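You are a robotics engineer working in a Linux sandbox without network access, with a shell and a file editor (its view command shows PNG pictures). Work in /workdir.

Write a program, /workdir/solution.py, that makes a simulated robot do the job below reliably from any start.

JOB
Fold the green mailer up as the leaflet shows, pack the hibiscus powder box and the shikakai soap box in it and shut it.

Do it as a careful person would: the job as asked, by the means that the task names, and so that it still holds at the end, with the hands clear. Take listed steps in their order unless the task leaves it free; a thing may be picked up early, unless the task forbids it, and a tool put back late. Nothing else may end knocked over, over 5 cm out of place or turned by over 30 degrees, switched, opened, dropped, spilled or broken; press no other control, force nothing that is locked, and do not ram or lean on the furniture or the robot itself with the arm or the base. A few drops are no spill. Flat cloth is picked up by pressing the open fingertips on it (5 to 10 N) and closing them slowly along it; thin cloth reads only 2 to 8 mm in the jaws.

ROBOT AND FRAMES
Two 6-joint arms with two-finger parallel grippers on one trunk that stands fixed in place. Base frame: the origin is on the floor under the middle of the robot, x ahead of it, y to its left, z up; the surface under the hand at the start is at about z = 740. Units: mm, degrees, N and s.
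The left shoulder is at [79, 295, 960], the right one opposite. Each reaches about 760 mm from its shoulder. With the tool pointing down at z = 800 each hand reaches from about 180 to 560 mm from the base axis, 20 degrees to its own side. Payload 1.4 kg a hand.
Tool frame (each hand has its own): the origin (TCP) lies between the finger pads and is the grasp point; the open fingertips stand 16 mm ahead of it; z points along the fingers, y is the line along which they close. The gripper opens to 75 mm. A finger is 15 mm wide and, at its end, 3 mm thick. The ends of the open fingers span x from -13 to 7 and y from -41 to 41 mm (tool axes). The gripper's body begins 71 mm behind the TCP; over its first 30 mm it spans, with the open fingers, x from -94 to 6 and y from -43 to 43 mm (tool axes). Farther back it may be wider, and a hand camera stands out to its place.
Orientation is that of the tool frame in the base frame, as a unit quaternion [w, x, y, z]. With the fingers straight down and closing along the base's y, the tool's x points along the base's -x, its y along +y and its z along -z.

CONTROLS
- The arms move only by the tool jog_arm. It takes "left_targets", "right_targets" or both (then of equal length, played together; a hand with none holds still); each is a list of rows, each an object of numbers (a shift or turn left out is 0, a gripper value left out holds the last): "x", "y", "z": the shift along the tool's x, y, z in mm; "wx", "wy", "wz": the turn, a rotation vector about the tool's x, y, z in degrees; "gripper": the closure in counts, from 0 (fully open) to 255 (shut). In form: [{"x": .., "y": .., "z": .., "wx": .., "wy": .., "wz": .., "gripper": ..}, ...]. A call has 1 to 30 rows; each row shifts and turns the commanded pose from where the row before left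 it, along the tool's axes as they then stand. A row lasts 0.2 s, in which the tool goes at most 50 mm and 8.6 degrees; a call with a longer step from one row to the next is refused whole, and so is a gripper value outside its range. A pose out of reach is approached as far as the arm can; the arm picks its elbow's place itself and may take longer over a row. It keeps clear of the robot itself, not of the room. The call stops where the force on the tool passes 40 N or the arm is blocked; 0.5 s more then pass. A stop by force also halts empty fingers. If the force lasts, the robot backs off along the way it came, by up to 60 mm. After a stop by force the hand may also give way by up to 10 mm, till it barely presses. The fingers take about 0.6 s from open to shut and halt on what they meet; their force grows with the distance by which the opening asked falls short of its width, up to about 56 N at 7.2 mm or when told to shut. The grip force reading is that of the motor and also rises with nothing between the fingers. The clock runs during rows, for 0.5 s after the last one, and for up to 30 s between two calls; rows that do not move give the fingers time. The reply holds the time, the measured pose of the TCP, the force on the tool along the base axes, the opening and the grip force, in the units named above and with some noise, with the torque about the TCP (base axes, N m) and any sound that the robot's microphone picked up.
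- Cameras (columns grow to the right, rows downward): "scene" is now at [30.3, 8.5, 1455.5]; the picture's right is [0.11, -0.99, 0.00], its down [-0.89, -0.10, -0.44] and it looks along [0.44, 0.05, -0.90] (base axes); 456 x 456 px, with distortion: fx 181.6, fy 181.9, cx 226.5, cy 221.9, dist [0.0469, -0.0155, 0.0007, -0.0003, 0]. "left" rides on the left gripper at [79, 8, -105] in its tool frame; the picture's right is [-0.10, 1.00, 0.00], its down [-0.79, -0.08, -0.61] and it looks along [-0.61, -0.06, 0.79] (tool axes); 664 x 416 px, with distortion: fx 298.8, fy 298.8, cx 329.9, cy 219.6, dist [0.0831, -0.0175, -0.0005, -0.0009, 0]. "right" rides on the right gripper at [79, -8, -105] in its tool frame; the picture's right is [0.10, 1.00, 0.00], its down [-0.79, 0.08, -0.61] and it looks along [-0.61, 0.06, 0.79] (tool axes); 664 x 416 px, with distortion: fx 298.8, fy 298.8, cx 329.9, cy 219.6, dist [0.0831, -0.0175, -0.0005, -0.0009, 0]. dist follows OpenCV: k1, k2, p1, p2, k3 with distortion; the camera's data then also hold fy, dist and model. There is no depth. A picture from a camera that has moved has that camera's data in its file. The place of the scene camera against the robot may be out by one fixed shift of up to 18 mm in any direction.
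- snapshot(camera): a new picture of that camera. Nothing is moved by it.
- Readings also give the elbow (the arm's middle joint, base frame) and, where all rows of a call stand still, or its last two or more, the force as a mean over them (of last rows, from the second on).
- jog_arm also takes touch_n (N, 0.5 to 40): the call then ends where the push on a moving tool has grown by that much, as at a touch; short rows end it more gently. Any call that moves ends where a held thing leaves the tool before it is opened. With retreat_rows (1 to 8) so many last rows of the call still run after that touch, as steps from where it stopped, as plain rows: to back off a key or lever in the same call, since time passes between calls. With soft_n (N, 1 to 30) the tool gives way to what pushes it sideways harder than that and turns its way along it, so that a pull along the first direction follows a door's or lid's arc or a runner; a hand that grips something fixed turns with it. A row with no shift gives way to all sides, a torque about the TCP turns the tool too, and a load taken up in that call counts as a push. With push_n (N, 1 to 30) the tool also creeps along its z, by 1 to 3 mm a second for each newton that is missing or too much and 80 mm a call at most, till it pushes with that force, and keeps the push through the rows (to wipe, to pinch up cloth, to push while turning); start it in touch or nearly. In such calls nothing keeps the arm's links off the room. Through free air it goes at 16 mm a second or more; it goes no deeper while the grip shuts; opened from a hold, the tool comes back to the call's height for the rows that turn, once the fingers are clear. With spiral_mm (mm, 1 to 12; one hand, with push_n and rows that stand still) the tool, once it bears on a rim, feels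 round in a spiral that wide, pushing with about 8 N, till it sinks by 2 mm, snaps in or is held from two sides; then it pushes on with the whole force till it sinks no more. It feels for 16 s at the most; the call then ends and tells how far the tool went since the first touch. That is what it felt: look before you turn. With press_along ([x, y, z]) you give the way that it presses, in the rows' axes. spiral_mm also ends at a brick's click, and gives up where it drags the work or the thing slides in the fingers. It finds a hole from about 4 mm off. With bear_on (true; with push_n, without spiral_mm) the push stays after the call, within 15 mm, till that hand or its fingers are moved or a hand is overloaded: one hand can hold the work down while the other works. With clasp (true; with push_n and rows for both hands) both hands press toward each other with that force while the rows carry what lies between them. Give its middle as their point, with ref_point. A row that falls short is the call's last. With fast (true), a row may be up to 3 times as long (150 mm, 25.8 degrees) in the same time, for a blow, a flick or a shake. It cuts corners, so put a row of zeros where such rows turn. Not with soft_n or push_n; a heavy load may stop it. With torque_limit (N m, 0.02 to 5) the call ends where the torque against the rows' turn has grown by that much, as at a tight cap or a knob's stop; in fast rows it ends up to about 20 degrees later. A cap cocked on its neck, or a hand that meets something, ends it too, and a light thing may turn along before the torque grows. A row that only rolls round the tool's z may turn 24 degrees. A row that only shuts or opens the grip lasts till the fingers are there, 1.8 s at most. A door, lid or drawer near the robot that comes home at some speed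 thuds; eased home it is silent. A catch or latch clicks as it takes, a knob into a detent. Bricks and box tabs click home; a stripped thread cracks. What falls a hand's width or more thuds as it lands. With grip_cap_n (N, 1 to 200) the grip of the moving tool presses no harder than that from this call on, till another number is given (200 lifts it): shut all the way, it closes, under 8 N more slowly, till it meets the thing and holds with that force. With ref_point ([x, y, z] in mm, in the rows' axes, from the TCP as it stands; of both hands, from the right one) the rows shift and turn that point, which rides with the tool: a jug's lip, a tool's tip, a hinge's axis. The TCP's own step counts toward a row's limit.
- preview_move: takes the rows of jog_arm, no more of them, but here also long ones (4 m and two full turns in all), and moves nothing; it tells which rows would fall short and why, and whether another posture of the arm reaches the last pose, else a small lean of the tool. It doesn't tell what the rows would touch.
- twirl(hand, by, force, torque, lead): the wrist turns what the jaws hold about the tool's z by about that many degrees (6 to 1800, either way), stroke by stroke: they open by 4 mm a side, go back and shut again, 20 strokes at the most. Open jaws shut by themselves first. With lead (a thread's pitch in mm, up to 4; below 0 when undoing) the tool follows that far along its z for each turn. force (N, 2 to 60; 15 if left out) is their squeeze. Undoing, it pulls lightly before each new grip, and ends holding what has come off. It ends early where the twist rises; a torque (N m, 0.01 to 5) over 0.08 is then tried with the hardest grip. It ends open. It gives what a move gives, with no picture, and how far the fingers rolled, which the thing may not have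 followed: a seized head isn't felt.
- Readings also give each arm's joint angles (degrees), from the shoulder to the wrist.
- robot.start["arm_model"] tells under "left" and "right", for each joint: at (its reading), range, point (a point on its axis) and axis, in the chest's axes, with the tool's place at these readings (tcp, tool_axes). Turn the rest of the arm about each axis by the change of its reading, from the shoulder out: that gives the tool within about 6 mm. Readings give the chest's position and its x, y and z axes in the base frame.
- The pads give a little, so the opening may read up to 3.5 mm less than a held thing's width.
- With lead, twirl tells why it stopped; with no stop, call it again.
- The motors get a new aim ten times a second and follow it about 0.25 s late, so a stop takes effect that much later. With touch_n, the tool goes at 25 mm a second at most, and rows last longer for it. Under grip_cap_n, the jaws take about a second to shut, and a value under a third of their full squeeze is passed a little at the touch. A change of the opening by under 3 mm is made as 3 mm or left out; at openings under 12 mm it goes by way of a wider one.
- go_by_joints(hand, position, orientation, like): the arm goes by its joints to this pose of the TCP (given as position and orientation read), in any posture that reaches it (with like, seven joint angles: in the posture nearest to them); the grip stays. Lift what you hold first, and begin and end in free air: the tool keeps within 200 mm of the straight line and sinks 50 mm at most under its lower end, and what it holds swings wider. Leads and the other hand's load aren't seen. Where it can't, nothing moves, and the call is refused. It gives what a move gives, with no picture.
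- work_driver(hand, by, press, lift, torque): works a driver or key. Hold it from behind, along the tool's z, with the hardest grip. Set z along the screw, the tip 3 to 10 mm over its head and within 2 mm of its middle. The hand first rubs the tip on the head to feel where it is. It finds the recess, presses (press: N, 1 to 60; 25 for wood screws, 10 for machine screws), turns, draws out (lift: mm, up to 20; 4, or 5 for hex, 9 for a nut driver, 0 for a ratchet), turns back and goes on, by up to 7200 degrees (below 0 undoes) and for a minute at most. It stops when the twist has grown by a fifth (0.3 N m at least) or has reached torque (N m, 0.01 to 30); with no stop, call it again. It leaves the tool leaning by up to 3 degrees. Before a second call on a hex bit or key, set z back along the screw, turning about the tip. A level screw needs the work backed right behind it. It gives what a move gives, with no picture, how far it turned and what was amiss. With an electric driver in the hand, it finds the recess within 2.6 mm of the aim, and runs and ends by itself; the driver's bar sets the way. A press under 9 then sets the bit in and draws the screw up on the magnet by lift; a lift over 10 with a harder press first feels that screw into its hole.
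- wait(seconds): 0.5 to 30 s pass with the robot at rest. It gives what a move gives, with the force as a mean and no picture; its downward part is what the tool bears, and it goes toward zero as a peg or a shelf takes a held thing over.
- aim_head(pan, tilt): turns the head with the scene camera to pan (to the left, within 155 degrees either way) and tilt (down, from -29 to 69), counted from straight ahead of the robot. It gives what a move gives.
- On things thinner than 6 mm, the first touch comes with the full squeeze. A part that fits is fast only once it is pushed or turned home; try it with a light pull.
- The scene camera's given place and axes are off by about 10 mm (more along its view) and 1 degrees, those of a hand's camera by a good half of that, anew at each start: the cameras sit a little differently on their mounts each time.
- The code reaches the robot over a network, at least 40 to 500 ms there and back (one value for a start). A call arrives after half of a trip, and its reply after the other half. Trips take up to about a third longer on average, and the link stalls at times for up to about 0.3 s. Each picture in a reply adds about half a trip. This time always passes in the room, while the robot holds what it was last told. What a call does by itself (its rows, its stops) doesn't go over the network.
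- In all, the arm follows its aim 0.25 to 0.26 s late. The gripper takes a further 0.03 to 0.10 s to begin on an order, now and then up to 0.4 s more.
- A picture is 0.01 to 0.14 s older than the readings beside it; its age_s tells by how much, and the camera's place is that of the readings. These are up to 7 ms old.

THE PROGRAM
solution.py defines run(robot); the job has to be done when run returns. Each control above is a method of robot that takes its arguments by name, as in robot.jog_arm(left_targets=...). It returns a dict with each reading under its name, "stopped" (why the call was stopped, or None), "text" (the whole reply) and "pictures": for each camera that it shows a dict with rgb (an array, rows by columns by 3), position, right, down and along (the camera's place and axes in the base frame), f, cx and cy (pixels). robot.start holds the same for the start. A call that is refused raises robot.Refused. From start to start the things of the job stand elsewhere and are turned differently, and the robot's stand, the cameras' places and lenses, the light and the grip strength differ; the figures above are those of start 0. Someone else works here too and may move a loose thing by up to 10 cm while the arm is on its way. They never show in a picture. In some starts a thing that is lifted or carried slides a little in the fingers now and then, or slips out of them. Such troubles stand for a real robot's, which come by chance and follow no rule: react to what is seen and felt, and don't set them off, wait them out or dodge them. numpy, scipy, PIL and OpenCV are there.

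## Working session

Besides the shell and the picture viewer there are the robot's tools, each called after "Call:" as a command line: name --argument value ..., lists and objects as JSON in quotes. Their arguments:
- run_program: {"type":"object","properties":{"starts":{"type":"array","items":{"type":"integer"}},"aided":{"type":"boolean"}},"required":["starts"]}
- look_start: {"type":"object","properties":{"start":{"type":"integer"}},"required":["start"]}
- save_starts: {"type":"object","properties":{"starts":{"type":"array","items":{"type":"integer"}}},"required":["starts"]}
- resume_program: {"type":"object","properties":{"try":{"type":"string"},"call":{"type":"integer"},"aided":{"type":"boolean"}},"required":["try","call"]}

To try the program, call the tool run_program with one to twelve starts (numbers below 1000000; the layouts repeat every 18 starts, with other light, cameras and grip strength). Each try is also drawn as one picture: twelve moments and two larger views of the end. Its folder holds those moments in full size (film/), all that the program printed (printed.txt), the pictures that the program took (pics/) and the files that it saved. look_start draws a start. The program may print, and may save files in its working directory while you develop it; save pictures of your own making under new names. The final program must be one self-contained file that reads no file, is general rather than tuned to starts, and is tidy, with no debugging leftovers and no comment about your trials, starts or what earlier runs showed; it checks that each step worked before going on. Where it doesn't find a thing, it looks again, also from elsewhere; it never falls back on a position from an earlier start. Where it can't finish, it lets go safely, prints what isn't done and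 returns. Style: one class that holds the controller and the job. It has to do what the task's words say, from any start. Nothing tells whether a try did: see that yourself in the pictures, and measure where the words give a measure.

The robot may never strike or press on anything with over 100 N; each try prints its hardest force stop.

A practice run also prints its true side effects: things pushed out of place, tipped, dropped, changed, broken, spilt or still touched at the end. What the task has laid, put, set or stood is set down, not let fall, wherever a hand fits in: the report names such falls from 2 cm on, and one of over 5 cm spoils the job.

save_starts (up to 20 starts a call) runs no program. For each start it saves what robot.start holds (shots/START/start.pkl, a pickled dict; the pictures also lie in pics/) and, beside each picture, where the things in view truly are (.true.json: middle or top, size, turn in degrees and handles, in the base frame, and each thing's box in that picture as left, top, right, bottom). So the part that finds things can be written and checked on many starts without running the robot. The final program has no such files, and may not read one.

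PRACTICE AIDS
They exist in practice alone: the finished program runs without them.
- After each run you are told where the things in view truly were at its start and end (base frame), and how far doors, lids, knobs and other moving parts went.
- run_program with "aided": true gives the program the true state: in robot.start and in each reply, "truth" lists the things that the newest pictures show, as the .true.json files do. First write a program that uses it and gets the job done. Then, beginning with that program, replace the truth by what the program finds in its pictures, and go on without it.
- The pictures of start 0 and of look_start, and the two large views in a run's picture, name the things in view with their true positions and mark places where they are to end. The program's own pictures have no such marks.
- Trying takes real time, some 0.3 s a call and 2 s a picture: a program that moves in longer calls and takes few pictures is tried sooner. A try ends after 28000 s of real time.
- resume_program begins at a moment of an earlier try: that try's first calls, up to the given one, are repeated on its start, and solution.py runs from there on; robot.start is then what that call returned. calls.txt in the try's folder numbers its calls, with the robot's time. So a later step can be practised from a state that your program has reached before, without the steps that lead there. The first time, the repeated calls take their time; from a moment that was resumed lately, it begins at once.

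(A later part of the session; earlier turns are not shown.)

View /workdir/pics/ov0.png

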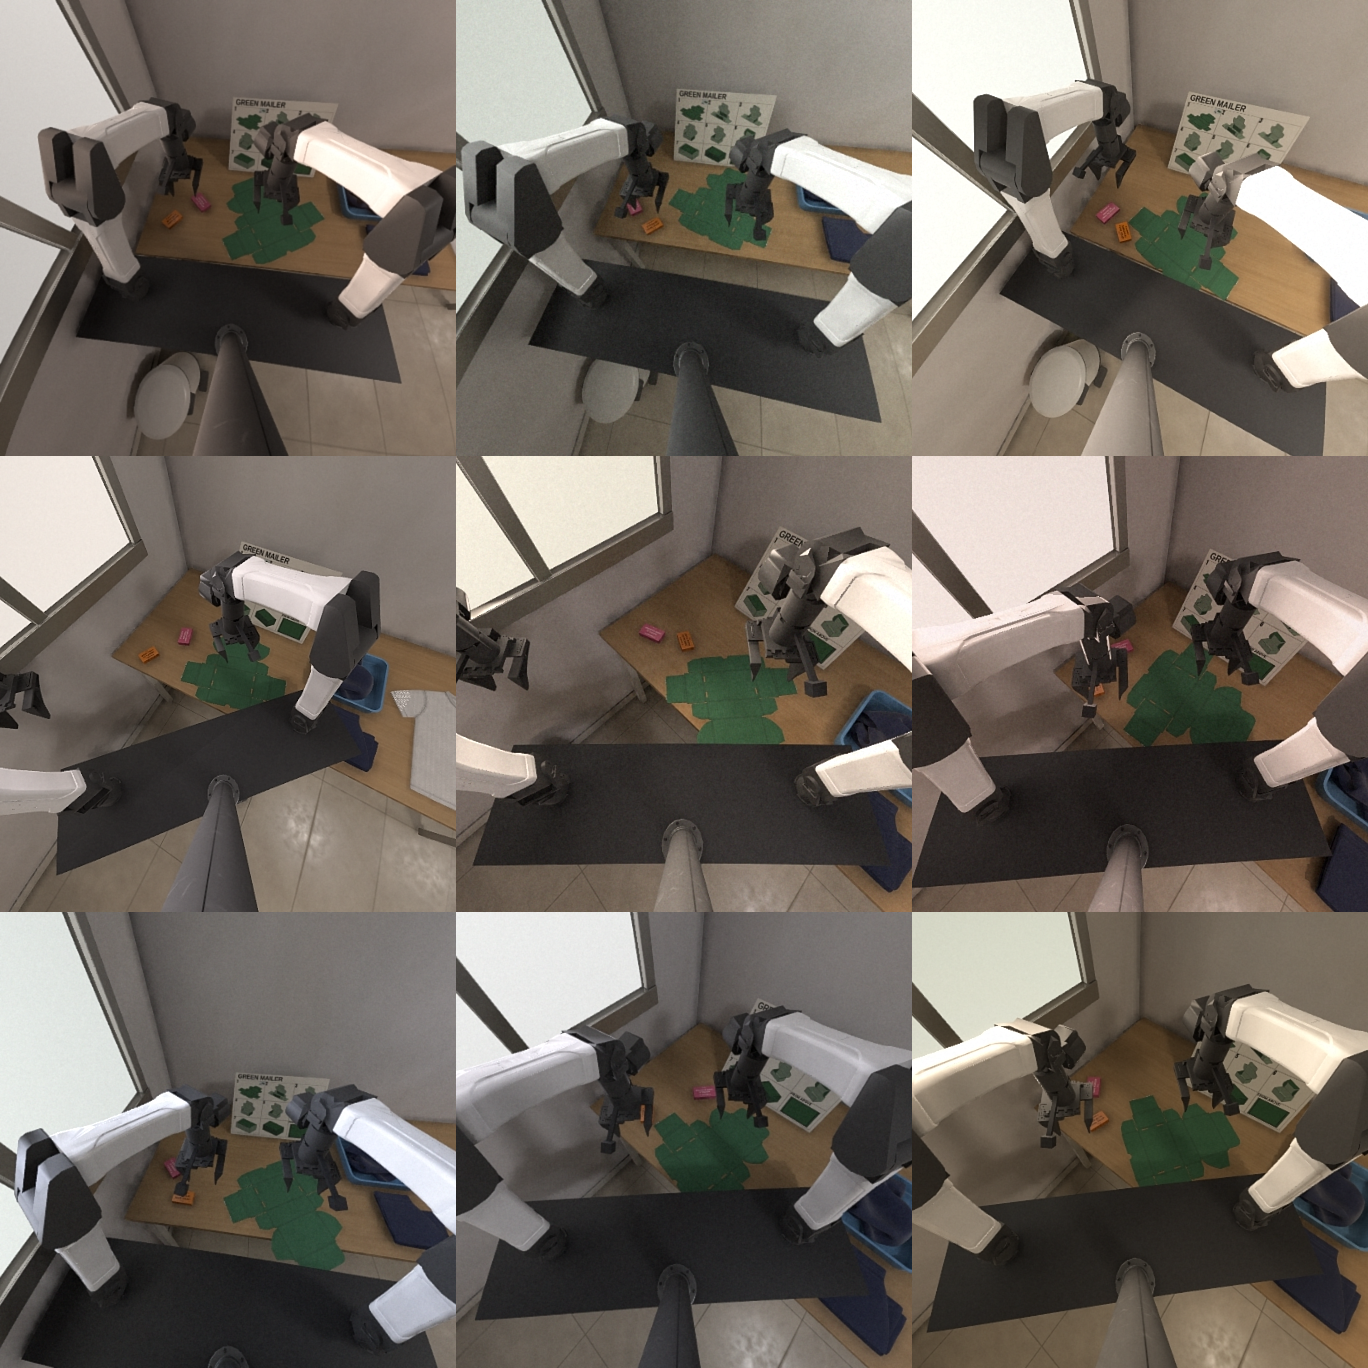

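View /workdir/pics/ov1.png

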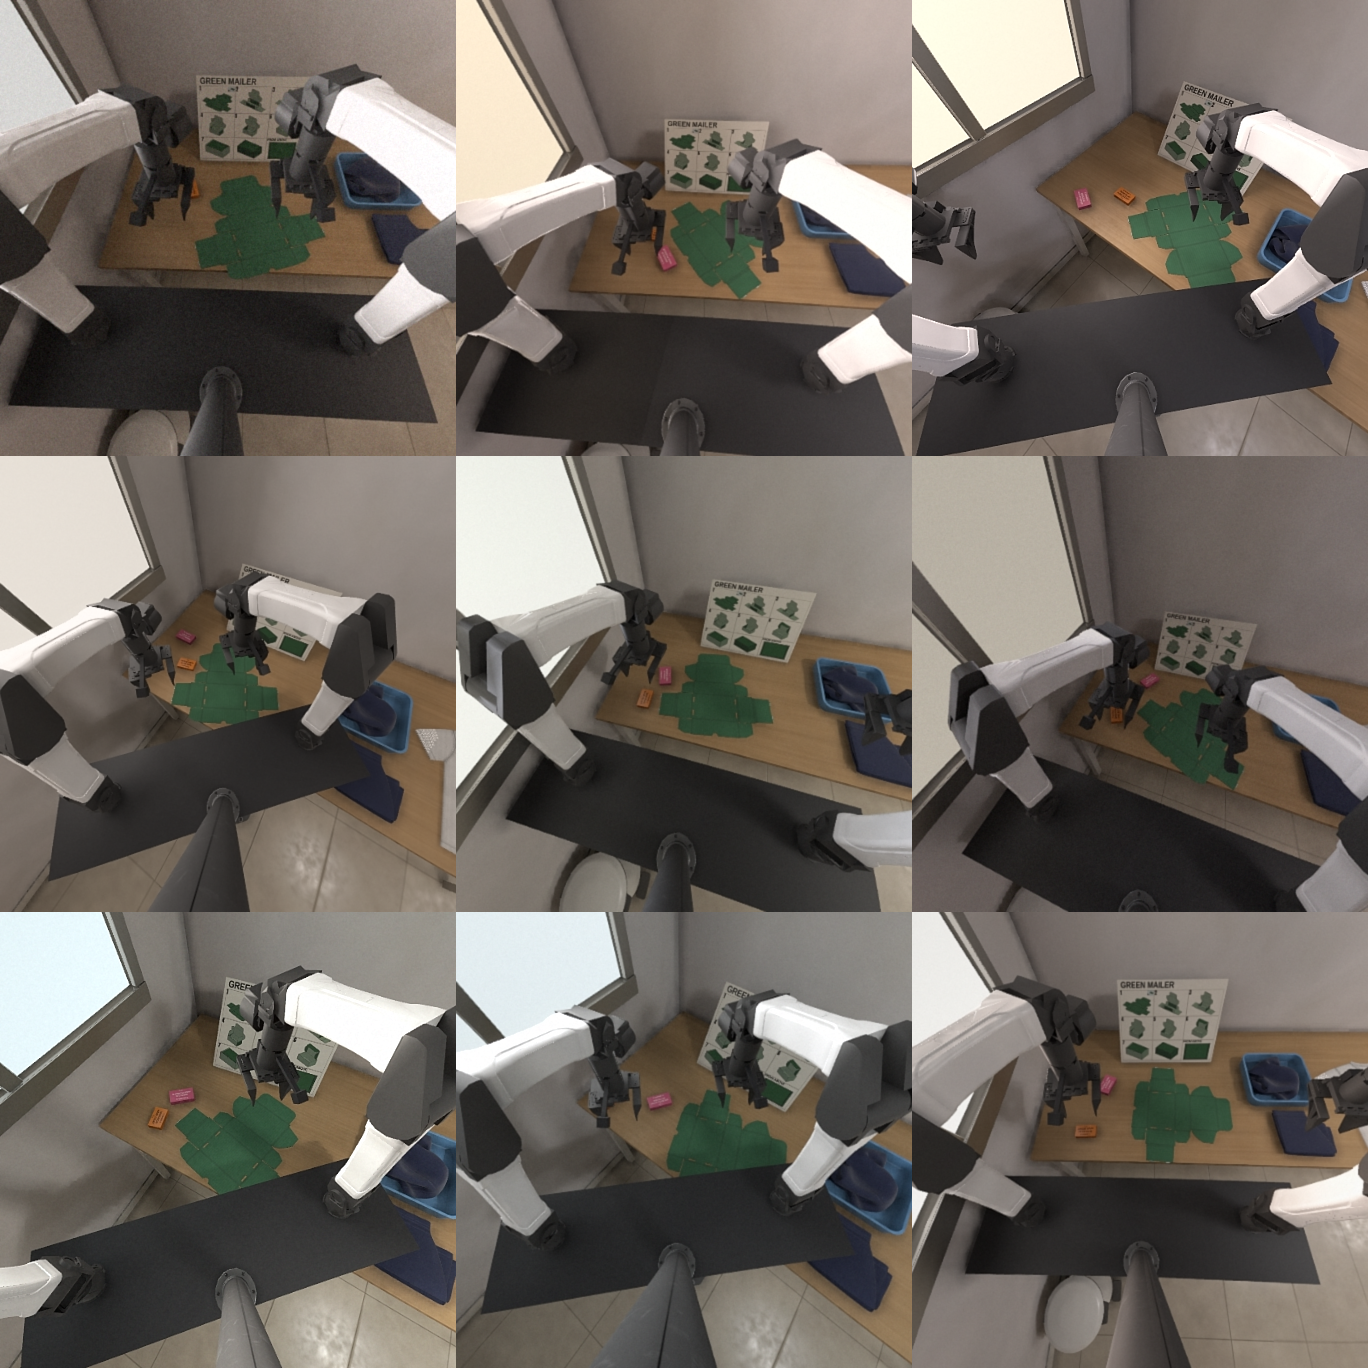

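View /workdir/pics/a.png

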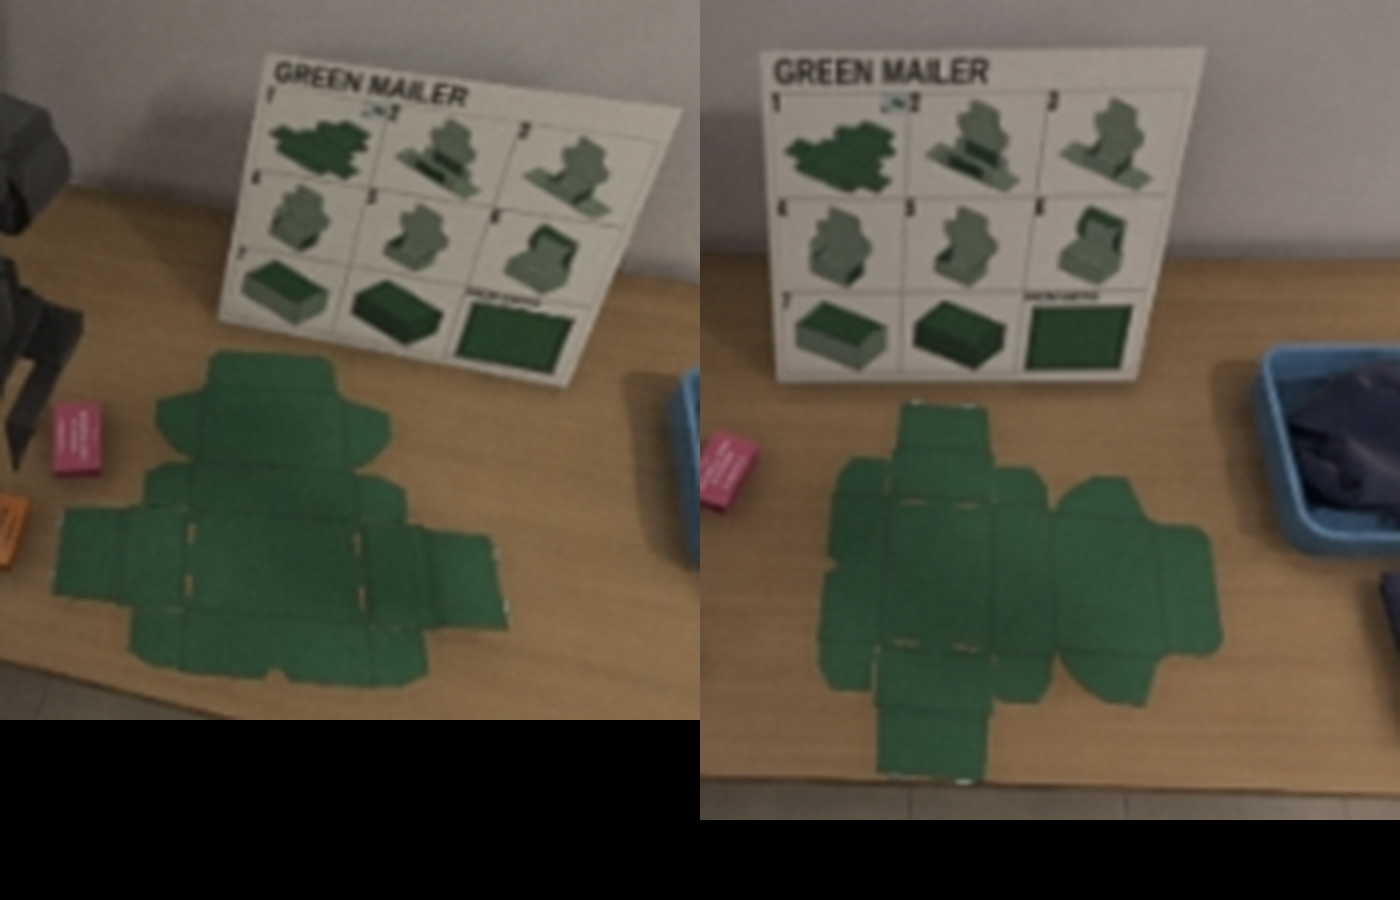

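```bash
cd /workdir; cat > geo.py <<'E'
import json,numpy as np,collections
A=collections.defaultdict(list)
for s in range(18):
    T={}
    for c in ['scene','right','left']:
        d=json.load(open(f'shots/{s}/pics/000_{c}.true.json'))
        for t in d['things']: T[t['name']]=t
    m=T['green mailer']
    # refine yaw
    c=np.array(m['centre']); y=np.radians(m['yaw'])
    R=np.array([[np.cos(y),-np.sin(y),0],[np.sin(y),np.cos(y),0],[0,0,1]])
    for n,t in T.items():
        if 'pivot' in t:
            A[n].append(np.r_[R.T@(np.array(t['centre'])-c),R.T@(np.array(t['pivot'])-c),R.T@np.array(t['axis']),t['now'],t['shut_open'], (R.T@(np.array(t['handles'][0])-c) if 'handles' in t else [0,0,0])])
np.set_printoptions(precision=1,suppress=True,linewidth=200)
for n in sorted(A): print(f'{n[13:]:18s}',len(A[n]),np.mean(A[n],0))
E
python3 geo.py; python3 - <<'E'
import pickle,numpy as np
for s in range(18):
    d=pickle.load(open(f'/workdir/shots/{s}/start.pkl','rb'))
    p=d['pictures']
    print(s,d['left_position'],d['right_position'],d['head pan, tilt'],d['chest position'],p['scene']['position'],p['scene']['f'],p['left']['f'],p['left']['rgb'].shape,p['scene']['rgb'].shape)
E
```

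```text
back wall          16 [-0.1 88.2  0.  -0.1 56.5  0.   1.   0.   0.   0.  90.   0.   0.   0.   0. ]
front wall         17 [  0.1 -87.8   0.   -0.1 -56.4   0.   -1.    0.    0.    0.   90.    0.    0.    0.    0. ]
left back ear      15 [-115.1   86.7    0.   -89.9   88.7    0.    -0.     1.     0.     0.    90.     0.  -134.4   82.6    0. ]
left front ear     13 [-114.7  -86.9    0.   -89.8  -88.9    0.    -0.     1.     0.     0.    90.     0.  -134.4  -82.9    0. ]
left inner wall    9 [-194.2   -0.     0.  -163.1    0.1    0.     0.     1.     0.     0.    90.     0.  -217.4    0.3    0. ]
left lid wing      11 [-105.3  174.6    0.   -81.9  172.8    0.    -0.     1.     0.     0.    90.     0.  -128.   186.2    0. ]
left outer wall    16 [-125.1   -0.     0.   -93.4   -0.2    0.    -0.     1.     0.     0.    90.     0.     0.     0.     0. ]
left wall top      14 [-159.9   -0.2    0.  -156.2   -0.2    0.    -0.     1.     0.     0.    90.     0.     0.     0.     0. ]
lid                12 [ -0.1 174.5   0.    0.1 119.6   0.    1.    0.    0.    0.   90.    0.    0.    0.    0. ]
right back ear     17 [115.   86.8   0.   89.9  88.7   0.    0.   -1.    0.    0.   90.    0.  134.3  82.9   0. ]
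right front ear    13 [115.  -86.5   0.   89.8 -88.7   0.    0.   -1.    0.    0.   90.    0.  134.3 -82.7   0. ]
right inner wall   11 [194.1   0.1   0.  163.    0.1   0.   -0.   -1.    0.    0.   90.    0.  217.4   0.1   0. ]
right lid wing     11 [105.1 174.9   0.   82.1 172.6   0.   -0.   -1.    0.    0.   90.    0.  128.1 186.2   0. ]
right outer wall   16 [124.9   0.2   0.   93.2   0.1   0.    0.   -1.    0.    0.   90.    0.    0.    0.    0. ]
right wall top     13 [160.   -0.    0.  156.2  -0.    0.   -0.   -1.    0.    0.   90.    0.    0.    0.    0. ]
tuck flap          7 [ -0.1 257.3   0.   -0.2 229.3   0.    1.   -0.    0.    0.   90.    0.   -0.  277.4   0. ]
0 [368.8, 202.4, 950.8] [320.8, -90.7, 971.4] [6.3, 63.9] [-0.1, 0.1, 959.8] [  30.3    8.5 1455.5] 181.6 298.8 (416, 664, 3) (456, 456, 3)
1 [332.6, 208.3, 951.9] [320.0, -99.1, 951.7] [10.0, 60.7] [-0.0, 0.0, 960.0] [  34.8   14.2 1459.9] 184.9 298.8 (416, 664, 3) (456, 456, 3)
2 [355.2, 284.6, 951.7] [269.7, -49.0, 951.2] [23.3, 63.4] [-0.1, 0.0, 960.2] [  25.2   30.6 1456.2] 191.8 298.8 (416, 664, 3) (456, 456, 3)
3 [283.6, 432.5, 977.0] [296.5, -154.9, 978.8] [-18.8, 65.6] [0.1, -0.0, 960.1] [  23.6  -23.7 1453.2] 181.4 298.8 (416, 664, 3) (456, 456, 3)
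4 [285.0, 426.6, 951.0] [273.4, -191.6, 1027.8] [-0.2, 62.7] [-0.1, -0.0, 960.0] [ 3.2700e+01 -3.0000e-01  1.4571e+03] 226.3 298.8 (416, 664, 3) (456, 456, 3)
5 [270.0, 39.9, 953.3] [315.9, -236.8, 975.2] [-4.1, 60.9] [-0.1, 0.0, 959.9] [  35.6   -5.9 1459.6] 217.1 298.8 (416, 664, 3) (456, 456, 3)
6 [309.5, 125.2, 992.9] [299.7, -147.7, 1020.7] [6.8, 49.0] [0.0, -0.1, 960.0] [  52.9   11.9 1478.5] 191.5 298.8 (416, 664, 3) (456, 456, 3)
7 [310.6, 111.8, 952.3] [350.5, -181.7, 951.2] [-2.2, 63.8] [-0.1, 0.2, 960.0] [  30.7   -3.  1455.6] 208.2 298.8 (416, 664, 3) (456, 456, 3)
8 [308.3, 125.9, 951.6] [330.8, -215.4, 975.8] [-7.4, 63.6] [-0.0, -0.0, 960.0] [  30.4   -9.9 1455.8] 215.6 298.8 (416, 664, 3) (456, 456, 3)
9 [304.7, 139.9, 986.8] [300.5, -148.4, 1018.9] [3.0, 60.1] [0.0, 0.0, 959.9] [  37.     4.3 1460.8] 219.3 298.8 (416, 664, 3) (456, 456, 3)
10 [301.7, 138.6, 955.4] [298.9, -149.0, 995.9] [2.6, 55.8] [-0.2, 0.1, 959.9] [  43.8    4.1 1467.3] 208.3 298.8 (416, 664, 3) (456, 456, 3)
11 [295.4, 404.9, 950.3] [312.5, -241.3, 977.1] [-7.4, 59.8] [-0.3, -0.1, 959.9] [  36.8  -10.7 1461.2] 219.6 298.8 (416, 664, 3) (456, 456, 3)
12 [318.2, 106.1, 952.7] [293.4, -160.2, 977.6] [-14.9, 61.9] [-0.0, -0.1, 960.1] [  31.4  -20.7 1458.2] 183.4 298.8 (416, 664, 3) (456, 456, 3)
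13 [328.9, 221.2, 983.2] [286.5, -428.2, 985.7] [14.1, 56.2] [0.1, 0.1, 960.0] [  40.6   21.7 1466.6] 192.6 298.8 (416, 664, 3) (456, 456, 3)
14 [281.2, 180.4, 1008.8] [318.0, -98.9, 951.6] [18.2, 49.1] [-0.0, -0.0, 960.0] [  48.6   31.1 1478.4] 186.6 298.8 (416, 664, 3) (456, 456, 3)
15 [217.7, 498.7, 1022.9] [339.3, -201.0, 977.9] [-16.2, 63.8] [-0.0, 0.1, 959.9] [  27.6  -21.5 1455.6] 224.4 298.8 (416, 664, 3) (456, 456, 3)
16 [318.4, 99.9, 952.9] [330.9, -215.5, 952.7] [-6.9, 64.5] [-0.1, -0.0, 959.9] [  29.    -9.1 1454.6] 216.3 298.8 (416, 664, 3) (456, 456, 3)
17 [291.7, 164.6, 1019.2] [271.2, -451.8, 1002.4] [1.0, 64.4] [0.2, 0.0, 959.9] [2.9700e+01 1.3000e+00 1.4548e+03] 197.7 298.8 (416, 664, 3) (456, 456, 3)
```

```bash
mkdir -p /workdir/dev; cd /workdir; cat > dev/lib0.py <<'E'
import numpy as np, cv2, pickle, os, sys
from scipy.spatial.transform import Rotation as Rot
from PIL import Image
np.set_printoptions(precision=1,suppress=True,linewidth=200)
def quatR(q): return Rot.from_quat([q[1],q[2],q[3],q[0]]).as_matrix()
def Rquat(R):
    x,y,z,w=Rot.from_matrix(R).as_quat(); return [float(w),float(x),float(y),float(z)]
def rot(axis,deg): 
    a=np.asarray(axis,float); return Rot.from_rotvec(a/np.linalg.norm(a)*np.radians(deg)).as_matrix()
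def unit(v):
    v=np.asarray(v,float); return v/np.linalg.norm(v)
DOWN=np.diag([-1.,1,-1])
X,Y,Z=np.eye(3)
class Bot:
    def __init__(s,robot):
        s.r=robot; s.last=robot.start
        s.cmd={h:s.pose(h) for h in ('left','right')}
    def pose(s,h):
        return np.array(s.last[h+'_position'],float),quatR(s.last[h+'_orientation'])
    def rows(s,h,p,R,n):
        p0,R0=s.cmd[h]; rv=Rot.from_matrix(R0.T@R).as_rotvec()
        out=[];Rk=R0
        for k in range(n):
            d=Rk.T@(p-p0)/n; w=np.degrees(rv)/n
            out.append(dict(x=d[0],y=d[1],z=d[2],wx=w[0],wy=w[1],wz=w[2]))
            Rk=Rk@Rot.from_rotvec(rv/n).as_matrix()
        return out
    def go(s,grip=None,step=40,**kw):
        T={h:kw.pop(h) for h in ('left','right') if h in kw}
        n=1
        for h,(p,R) in T.items():
            p0,R0=s.cmd[h]
            n=max(n,int(np.ceil(np.linalg.norm(np.array(p)-p0)/step)),int(np.ceil(np.degrees(Rot.from_matrix(R0.T@R).magnitude())/8)))
        rows={h:s.rows(h,np.array(p,float),R,n) for h,(p,R) in T.items()}
        if grip is not None:
            for h in rows: rows[h][0]['gripper']=grip
        for k in range(0,n,30):
            s.last=s.r.jog_arm(**{h+'_targets':[{a:float(b) for a,b in r.items()} for r in rows[h][k:k+30]] for h in rows},**kw)
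        for h,(p,R) in T.items():
            s.cmd[h]=(np.array(p,float),R)
            pm,Rm=s.pose(h)
            print('t',s.last['time'],h,'cmd',np.array(p,float),'err',pm-p,'rot',np.degrees(Rot.from_matrix(Rm@R.T).as_rotvec()),'F',s.last[h+'_wrist_force'],'q',s.last[h+'_joint angles'],s.last['stopped'])
        return s.last
E
cat > dev/e1.py <<'E'
def run(robot):
    print(os.getcwd(), os.path.exists('/workdir/dev/lib0.py'))
    b=Bot(robot)
    print([a for a in dir(robot) if not a.startswith('_')])
    r=b.go(left=([330,300,1000],DOWN))
    print(r['text']); print(r.keys(), r['pictures'].keys())
    # camera looks level-ish at the leaflet
    R=rot(Y,-25)@DOWN
    r=b.go(right=([430,-100,1000],R))
    robot.snapshot(camera='right')
    R=rot(Y,-40)@DOWN
    r=b.go(right=([600,-100,950],R))
    robot.snapshot(camera='right')
    r=b.go(right=([640,-30,960],R))
    robot.snapshot(camera='right')
    r=b.go(right=([640,-170,960],R))
    robot.snapshot(camera='right')
    r=b.go(right=([620,-100,860],R))
    r=robot.snapshot(camera='right')
    print(r['text'])
    R=rot(Y,30)@DOWN
    r=b.go(right=([400,-120,900],R))
    robot.snapshot(camera='right')
    for k in range(3):
        r=b.go(right=([400,-120,900],R))
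    robot.snapshot(camera='scene')
E
cat dev/lib0.py dev/e1.py > solution.py
```

```text
(no output)
```

Call:
run_program --starts '[17]' --aided true

```text
start 17: the program ran to its end; ended at 17 s after 17 calls; force stops 0; side effects: none; picture: runs/002_start17/film.png
truly, at the start (base frame, mm): green mailer middle [475.0, -77.0, 741.0], turned 177.0 degrees; hibiscus powder box middle [591.0, 160.0, 749.0], turned 160.0 degrees; green mailer inside top [474.0, -81.0, 743.0], turned 177.0 degrees; shikakai soap box middle [363.0, 224.0, 749.0], turned 93.0 degrees; folded uniform shorts middle [378.0, -617.0, 763.0], turned -90.0 degrees; folded uniform shorts middle [366.0, -627.0, 747.0], turned -91.0 degrees; green mailer right front ear middle [365.0, 16.0, 741.0], turned to -0.0 degrees (shut 90.0, open 0.0); green mailer tuck flap middle [460.0, -334.0, 741.0], turned to -0.0 degrees (shut 90.0, open 0.0); green mailer right lid wing middle [360.0, -246.0, 741.0], turned to 0.0 degrees (shut 90.0, open 0.0); green mailer right inner wall middle [281.0, -66.0, 741.0], turned to 0.0 degrees (shut 90.0, open 0.0); green mailer right wall top middle [315.0, -68.0, 741.0], turned to 0.0 degrees (shut 90.0, open 0.0); green mailer right outer wall middle [350.0, -70.0, 741.0], turned to -0.0 degrees (shut 90.0, open 0.0); green mailer front wall middle [479.0, 11.0, 741.0], turned to 0.0 degrees (shut 90.0, open 0.0); green mailer lid middle [465.0, -251.0, 741.0], turned to -0.0 degrees (shut 90.0, open 0.0); green mailer right back ear middle [355.0, -157.0, 741.0], turned to 0.0 degrees (shut 90.0, open 0.0); uniform shorts middle [624.0, -551.0, 767.0], its own corners (two of the hem, then the upper outer ends) [[659.0, -548.0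, 746.0], [671.0, -545.0, 753.0], [639.0, -610.0, 745.0], [529.0, -568.0, 747.0]], the middle of its top edge [564.0, -652.0, 749.0], 34% lying open
truly, at the end (base frame, mm): green mailer middle [475.0, -77.0, 741.0], turned 177.0 degrees; hibiscus powder box middle [591.0, 160.0, 749.0], turned 160.0 degrees; green mailer inside top [474.0, -81.0, 743.0], turned 177.0 degrees; shikakai soap box middle [363.0, 224.0, 749.0], turned 93.0 degrees; green mailer back wall middle [470.0, -165.0, 741.0], turned to -0.0 degrees (shut 90.0, open 0.0); green mailer right back ear middle [355.0, -157.0, 741.0], turned to 0.0 degrees (shut 90.0, open 0.0); green mailer lid middle [465.0, -251.0, 741.0], turned to -0.0 degrees (shut 90.0, open 0.0); green mailer right outer wall middle [350.0, -70.0, 741.0], turned to -0.0 degrees (shut 90.0, open 0.0); green mailer right lid wing middle [360.0, -246.0, 741.0], turned to 0.0 degrees (shut 90.0, open 0.0); green mailer right wall top middle [315.0, -68.0, 741.0], turned to 0.0 degrees (shut 90.0, open 0.0); green mailer left back ear middle [585.0, -170.0, 741.0], turned to 0.0 degrees (shut 90.0, open 0.0); green mailer right inner wall middle [281.0, -66.0, 741.0], turned to 0.0 degrees (shut 90.0, open 0.0); green mailer front wall middle [479.0, 11.0, 741.0], turned to 0.0 degrees (shut 90.0, open 0.0); green mailer right front ear middle [365.0, 16.0, 741.0], turned to -0.0 degrees (shut 90.0, open 0.0); green mailer left lid wing middle [570.0, -257.0, 741.0], turned to 0.0 degrees (shut 90.0, open 0.0); green mailer tuck flap middle [460.0, -334.0, 741.0], turned to -0.0 degrees (shut 90.0, open 0.0)
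truly, parts that move: green mailer right front ear turns from 90 (shut) to 0 (open) degrees: -0 at the start, -0 to -0 on the way, -0 at the end; green mailer tuck flap turns from 90 (shut) to 0 (open) degrees: -0 at the start, -0 to -0 on the way, -0 at the end; green mailer right lid wing turns from 90 (shut) to 0 (open) degrees: 0 at the start, 0 to 0 on the way, 0 at the end; green mailer right inner wall turns from 90 (shut) to 0 (open) degrees: 0 at the start, 0 to 0 on the way, 0 at the end; green mailer right wall top turns from 90 (shut) to 0 (open) degrees: 0 at the start, 0 to 0 on the way, 0 at the end; green mailer right outer wall turns from 90 (shut) to 0 (open) degrees: -0 at the start, -0 to -0 on the way, -0 at the end; green mailer front wall turns from 90 (shut) to 0 (open) degrees: 0 at the start, 0 to 0 on the way, 0 at the end; green mailer lid turns from 90 (shut) to 0 (open) degrees: -0 at the start, -0 to -0 on the way, -0 at the end
, -0.4]
left_torque: [0.06, 0.04, 0.03]
left_opening: 74.9
left_gripper_force: 0.0
left_joint angles: [0.0, 8.8, 0.0, 90.7, 80.8, 90.4, 0.1]
left_elbow: [121.1, 299.9, 1221.0]
right_position: [271.1, -451.8, 1002.4]
right_orientation: [-0.001, 0.003, 1.0, -0.013]
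right_wrist_force: [-0.5, -0.5, -0.9]
right_torque: [0.02, 0.0, -0.02]
right_opening: 74.9
right_gripper_force: 0.0
right_joint angles: [-30.0, 4.9, 0.0, 94.3, 80.1, 91.3, -29.8]
right_elbow: [96.9, -321.1, 1223.0]
left joints allow a turn about the tool's z of: [120.0, -120.0]
chest position: [0.2, 0.0, 959.9]
chest axes: [[1.0, 0.0, 0.0], [0.0, 1.0, 0.0], [0.0, 0.0, 1.0]]
head pan, tilt: [1.0, 64.4]
dict_keys(['stopped', 'text', 'time', 'left_position', 'left_orientation', 'left_wrist_force', 'left_torque', 'left_opening', 'left_gripper_force', 'left_joint angles', 'left_elbow', 'right_position', 'right_orientation', 'right_wrist_force', 'right_torque', 'right_opening', 'right_gripper_force', 'right_joint angles', 'right_elbow', "left joints allow a turn about the tool's z of", 'chest position', 'chest axes', 'head pan, tilt', 'truth', 'pictures']) dict_keys([])
t 4.2 right cmd [ 430. -100. 1000.] err [-2.6  0.1  0.8] rot [0.3 0.4 0.2] F [-4.5, -3.4, -2.1] q [30.5, 21.1, 0.0, 75.2, 62.0, 101.9, 28.0] None
t 6.2 right cmd [ 600. -100.  950.] err [-2.7  1.5  1.7] rot [-0.   0.1  0.1] F [5.7, 2.0, 2.0] q [23.5, 45.9, 0.0, 52.7, 43.8, 104.7, 18.3] None
t 7.6 right cmd [640. -30. 960.] err [-25.5 -39.4 -16.5] rot [-0.7  1.5  0.3] F [1.9, 0.3, 0.5] q [25.6, 65.2, 0.0, 17.6, 61.7, 106.0, 19.8] None
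t 9.4 right cmd [ 640. -170.  960.] err [-26.4 -39.  -15.4] rot [-0.4  1.2 -0.2] F [3.4, 0.8, 0.5] q [10.8, 41.4, 0.0, 61.8, 38.5, 97.2, 8.4] None
t 11.2 right cmd [ 620. -100.  860.] err [-23.5 -37.8  -1.8] rot [ 0.1 -0.1  0.4] F [1.8, 0.7, 0.2] q [19.2, 44.3, 0.0, 77.3, 19.8, 102.0, 14.7] None
taken
t 13.8 right cmd [ 400. -120.  900.] err [ 23.3 -34.6 -17.3] rot [ -0.1 -16.2   0. ] F [-5.9, -1.7, -1.0] q [18.1, 54.0, 0.0, 51.8, 87.3, 85.9, 17.6] None
t 15.0 right cmd [ 400. -120.  900.] err [ 23.1 -34.4 -16.9] rot [ -0.1 -16.2   0.1] F [-1.3, -0.1, 0.2] q [18.1, 54.0, 0.0, 51.8, 87.4, 85.8, 17.6] None
t 15.9 right cmd [ 400. -120.  900.] err [ 23.2 -34.4 -16.9] rot [ -0.1 -16.2   0.1] F [-1.7, -1.0, -1.0] q [18.1, 54.0, 0.0, 51.8, 87.4, 85.8, 17.6] None
t 16.9 right cmd [ 400. -120.  900.] err [ 23.2 -34.4 -16.9] rot [ -0.1 -16.2   0.1] F [-1.4, -0.4, 0.0] q [18.1, 54.0, 0.0, 51.8, 87.4, 85.8, 17.5] None
```

```bash
cd /workdir; ls runs/002_start17 runs/002_start17/*/; head -12 runs/002_start17/printed.txt; cat runs/002_start17/calls.txt | cut -c1-200; python3 -c "
from PIL import Image
import glob
f=sorted(glob.glob('runs/002_start17/pics/*_right.png'))
print(f)
W=Image.new('RGB',(664*2,416*3))
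for i,x in enumerate(f[-6:]): W.paste(Image.open(x).rotate(180),(664*(i%2),416*(i//2)))
W.save('pics/a.png')"
```

```text
runs/002_start17:
calls.txt
film
film.png
pics
printed.txt
solution.py

runs/002_start17/film/:
00_0s.png
01_0s.png
02_6s.png
03_6s.png
04_11s.png
05_11s.png
06_17s.png
07_17s.png
08_17s.png
09_17s.png
10_17s.png
11_17s.png

runs/002_start17/pics/:
000_left.json
000_left.png
000_right.json
000_right.png
000_scene.json
000_scene.png
003_right.json
003_right.png
006_right.json
006_right.png
008_right.json
008_right.png
010_right.json
010_right.png
013_right.json
013_right.png
015_right.json
015_right.png
020_scene.json
020_scene.png
/workdir/runs/002_start17 True
['Refused', 'start']
t 1.4 left cmd [ 330.  300. 1000.] err [-3.5  1.3 -0.7] rot [0.5 0.3 0.1] F [-1.7, 0.8, -0.4] q [0.0, 8.8, 0.0, 90.7, 80.8, 90.4, 0.1] None
time: 1.4
left_position: [326.5, 301.3, 999.3]
left_orientation: [-0.003, -0.001, 1.0, 0.004]
left_wrist_force: [-1.7, 0.8, -0.4]
left_torque: [0.06, 0.04, 0.03]
left_opening: 74.9
left_gripper_force: 0.0
left_joint angles: [0.0, 8.8, 0.0, 90.7, 80.8, 90.4, 0.1]
left_elbow: [121.1, 299.9, 1221.0]
1 1.4 s jog_arm
2 4.2 s jog_arm
3 4.3 s snapshot
4 6.2 s jog_arm
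5 6.4 s snapshot
6 7.6 s jog_arm
7 7.8 s snapshot
8 9.4 s jog_arm
9 9.6 s snapshot
10 11.2 s jog_arm
11 11.4 s snapshot
12 13.8 s jog_arm
13 14.0 s snapshot
14 15.0 s jog_arm
15 15.9 s jog_arm
16 16.9 s jog_arm
17 17.1 s snapshot
['runs/002_start17/pics/000_right.png', 'runs/002_start17/pics/003_right.png', 'runs/002_start17/pics/006_right.png', 'runs/002_start17/pics/008_right.png', 'runs/002_start17/pics/010_right.png', 'runs/002_start17/pics/013_right.png', 'runs/002_start17/pics/015_right.png']
```

View /workdir/pics/a.png

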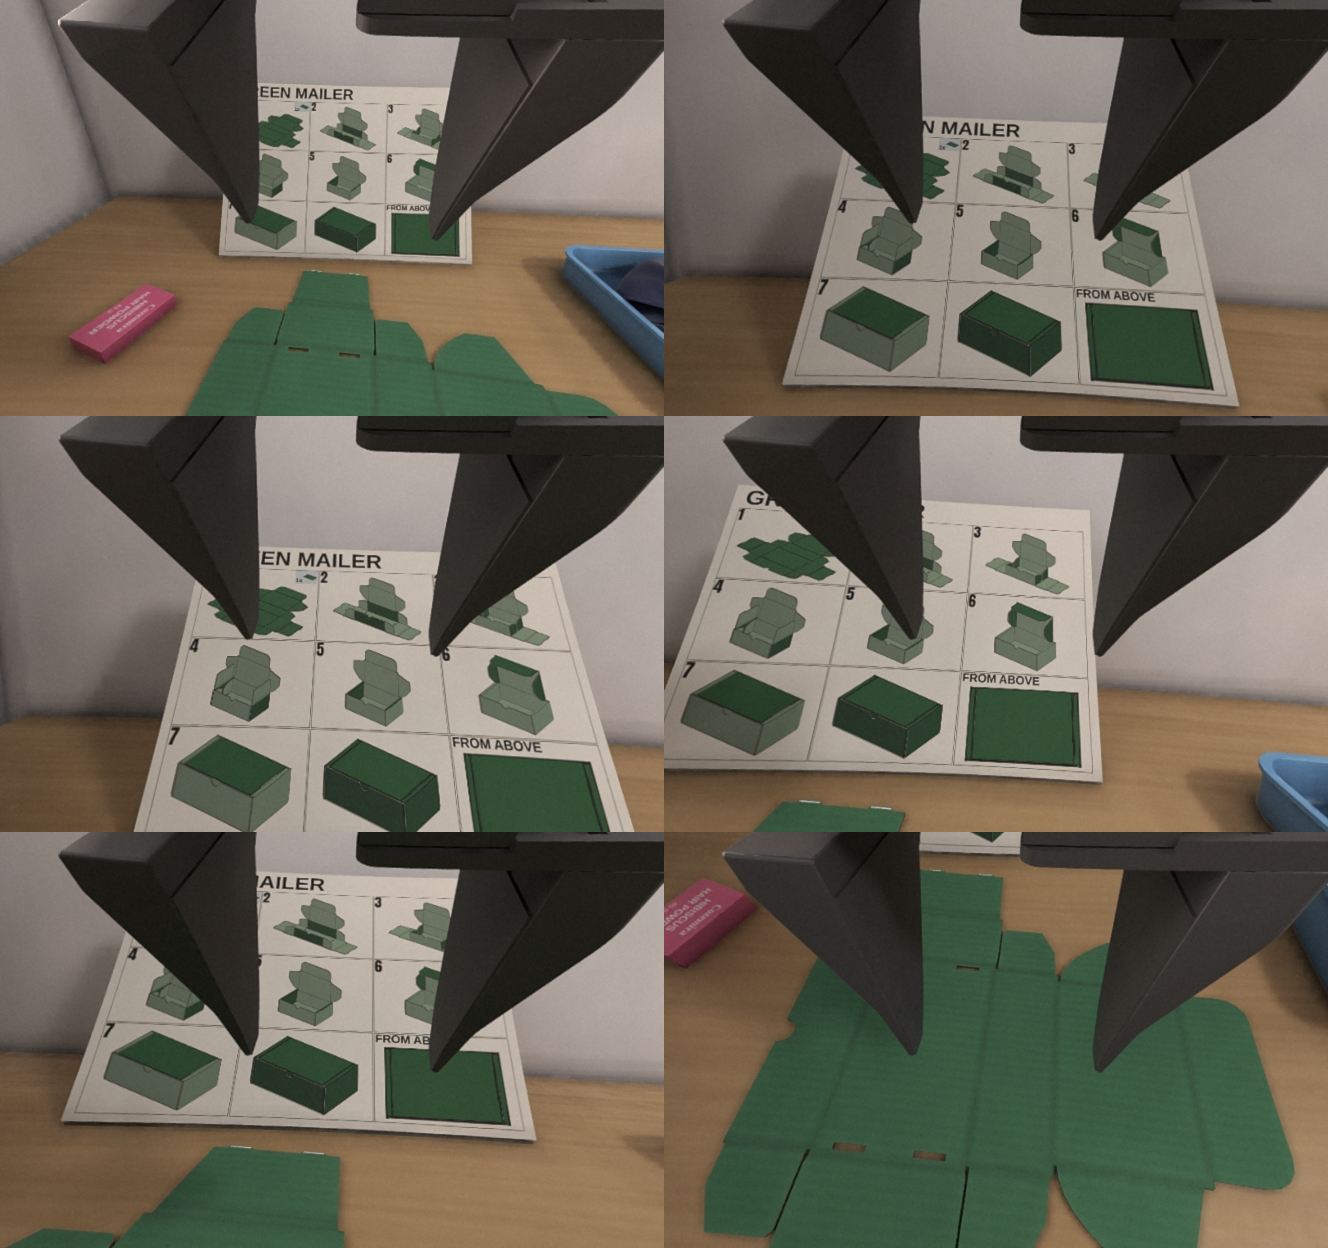

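View /workdir/runs/002_start17/film.png

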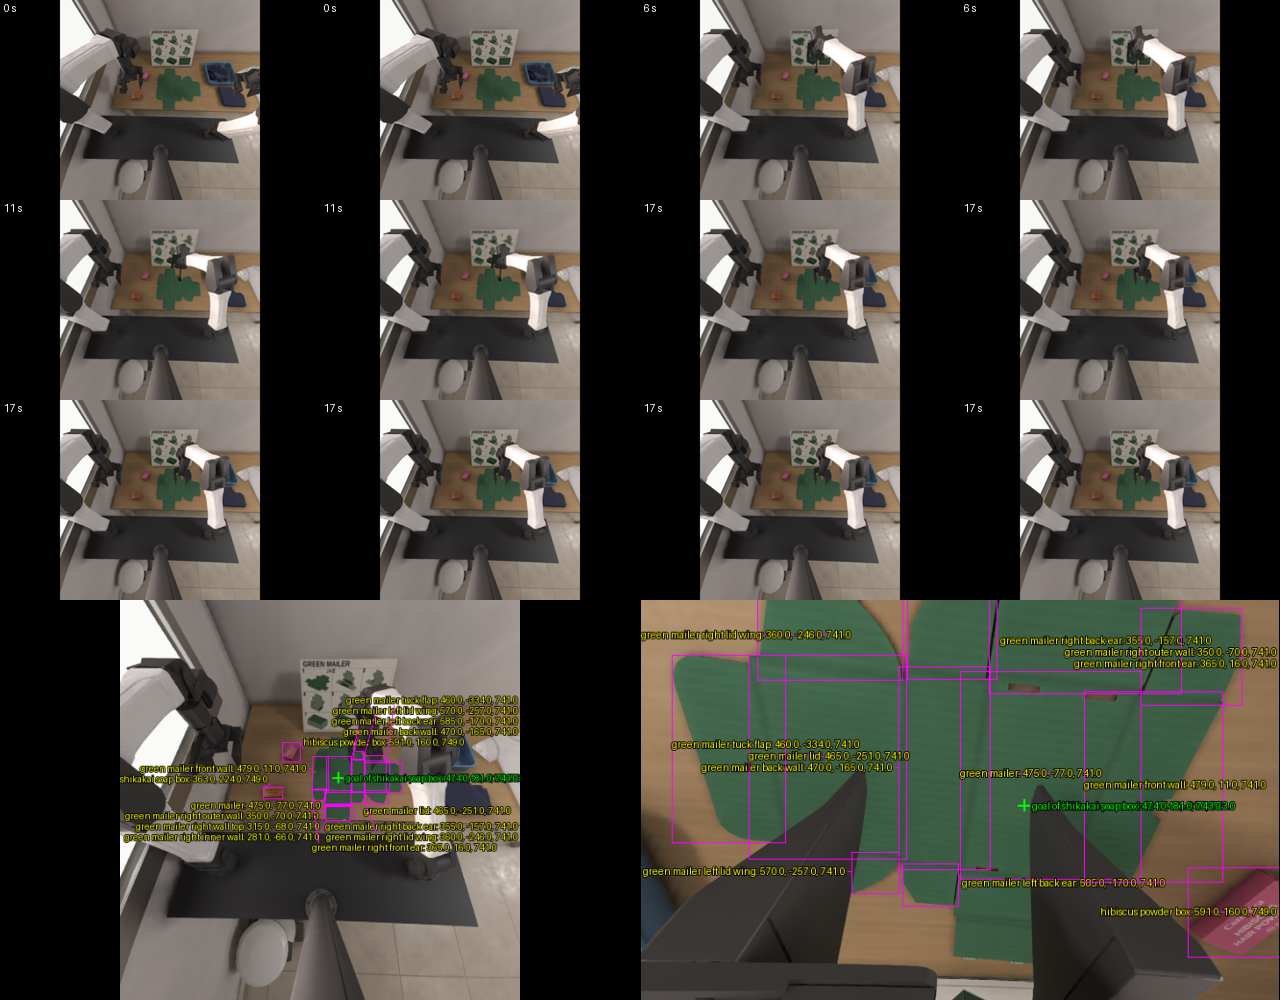

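```bash
cd /workdir; python3 -c "
from PIL import Image
a=Image.open('runs/002_start17/pics/008_right.png').rotate(180)
b=Image.open('runs/002_start17/pics/010_right.png').rotate(180)
W=Image.new('RGB',(1400,1200))
W.paste(a.crop((160,140,620,416)).resize((1150,690),Image.LANCZOS),(0,0))
W.paste(b.crop((290,105,420,245)).resize((470,510),Image.LANCZOS),(0,690))
W.paste(b.crop((0,170,310,345)).resize((903,510),Image.LANCZOS),(480,690))
W.save('pics/a.png')"
```

```text
(no output)
```

View /workdir/pics/a.png

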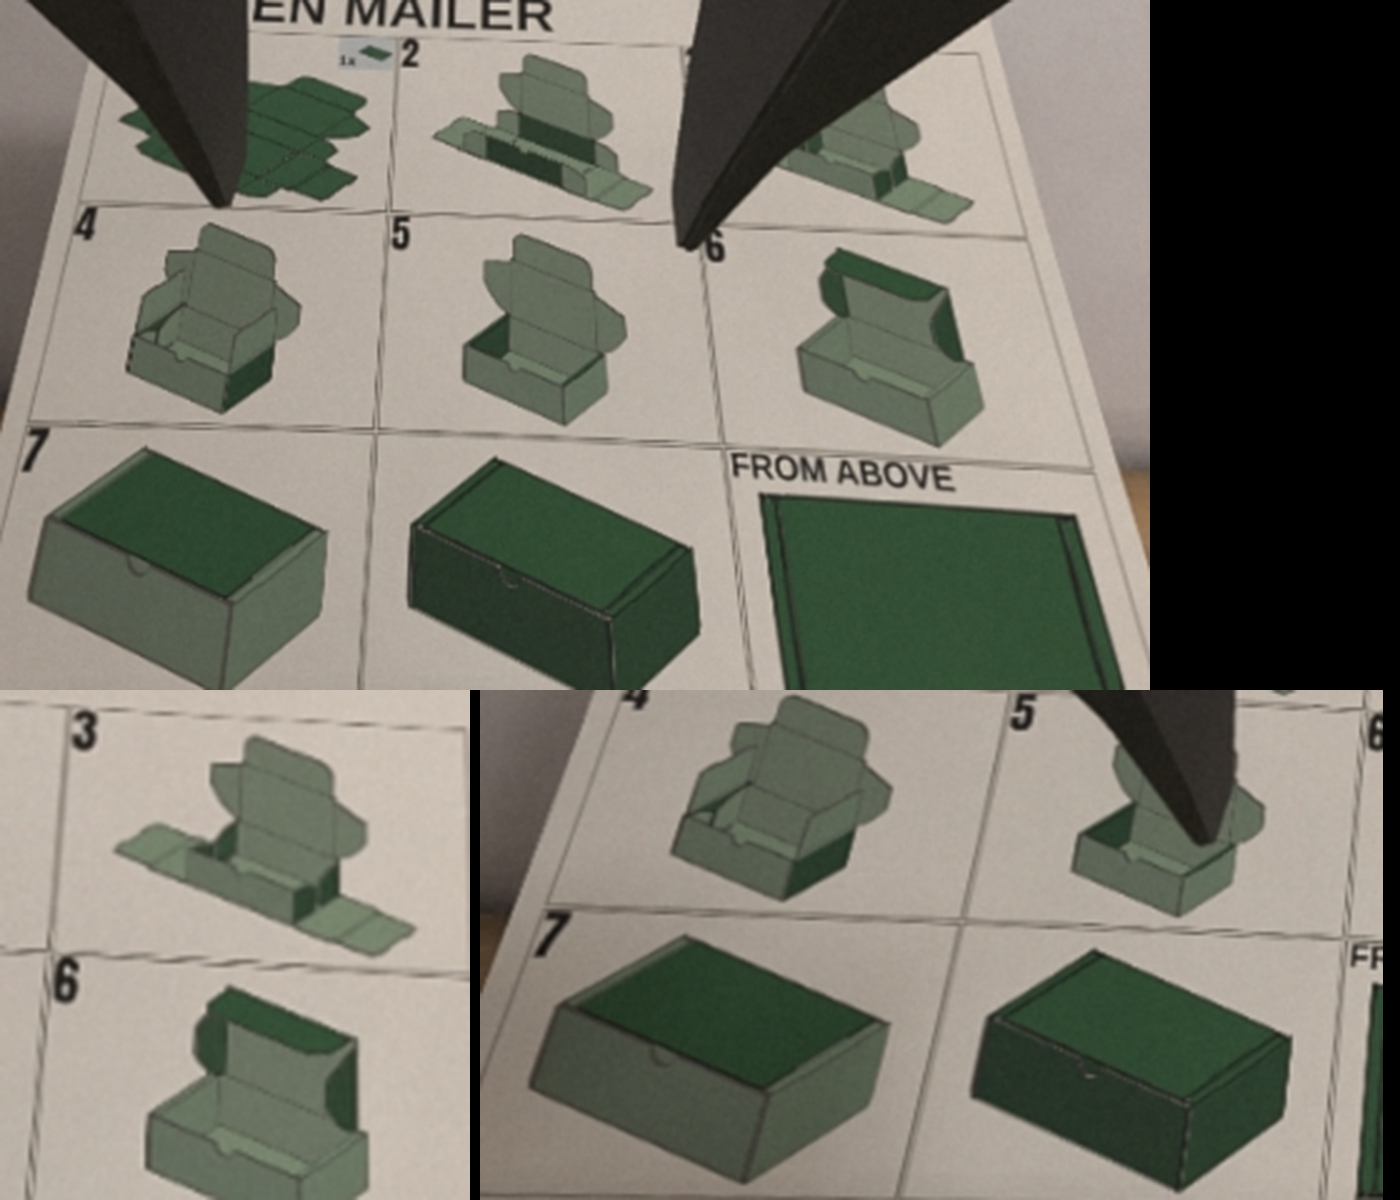

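```bash
cd /workdir; cat > dev/zero.py <<'E'
import pickle,numpy as np
from scipy.spatial.transform import Rotation as Rot
np.set_printoptions(precision=2,suppress=True,linewidth=200)
for h in ('left','right'):
  A=[]
  for s in range(18):
    m=pickle.load(open(f'/workdir/shots/{s}/start.pkl','rb'))['arm_model'][h]
    P=np.array(m['point']);Ax=np.array(m['axis']);tcp=np.array(m['tcp']);T=np.array(m['tool_axes']).T
    z=[0,0,0,90,90,90,0]
    for j in range(7):
        if j==2: continue
        R=Rot.from_rotvec(Ax[j]/np.linalg.norm(Ax[j])*np.radians(z[j]-m['at'][j])).as_matrix()
        for k in range(j+1,7):
            P[k]=P[j]+R@(P[k]-P[j]);Ax[k]=R@Ax[k]
        tcp=P[j]+R@(tcp-P[j]);T=R@T
    A.append(np.r_[P.ravel(),Ax.ravel(),tcp,T.ravel()])
  A=np.array(A);print(h);print(A.mean(0).reshape(-1,3));print(A.std(0).max())
E
python3 dev/zero.py
```

```text
left
[[ 60.   300.   -40.9 ]
 [ 80.01 299.98  -0.  ]
 [ 80.01 299.98  -0.  ]
 [ 79.99 299.97 263.98]
 [324.99 299.98 324.  ]
 [364.49 300.   250.01]
 [324.99 300.01 214.71]
 [  0.     0.    -1.  ]
 [  0.     1.     0.  ]
 [  0.     0.     0.  ]
 [  0.     1.     0.  ]
 [  0.     1.     0.  ]
 [  1.     0.     0.  ]
 [ -0.    -0.     1.  ]
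 [281.   299.99  83.71]
 [ -1.    -0.     0.  ]
 [ -0.     1.     0.  ]
 [ -0.     0.    -1.  ]]
0.04352839479029609
right
[[  60.   -300.    -40.9 ]
 [  79.99 -299.99   -0.  ]
 [  79.99 -299.99   -0.  ]
 [  79.99 -299.97  264.  ]
 [ 324.99 -299.98  324.01]
 [ 364.5  -300.    250.01]
 [ 324.99 -300.    214.71]
 [   0.      0.      1.  ]
 [   0.      1.      0.  ]
 [   0.      0.      0.  ]
 [   0.      1.      0.  ]
 [   0.      1.      0.  ]
 [  -1.      0.      0.  ]
 [   0.     -0.     -1.  ]
 [ 280.98 -300.     83.72]
 [  -1.      0.      0.  ]
 [   0.      1.     -0.  ]
 [  -0.     -0.     -1.  ]]
0.03786786649587308
```

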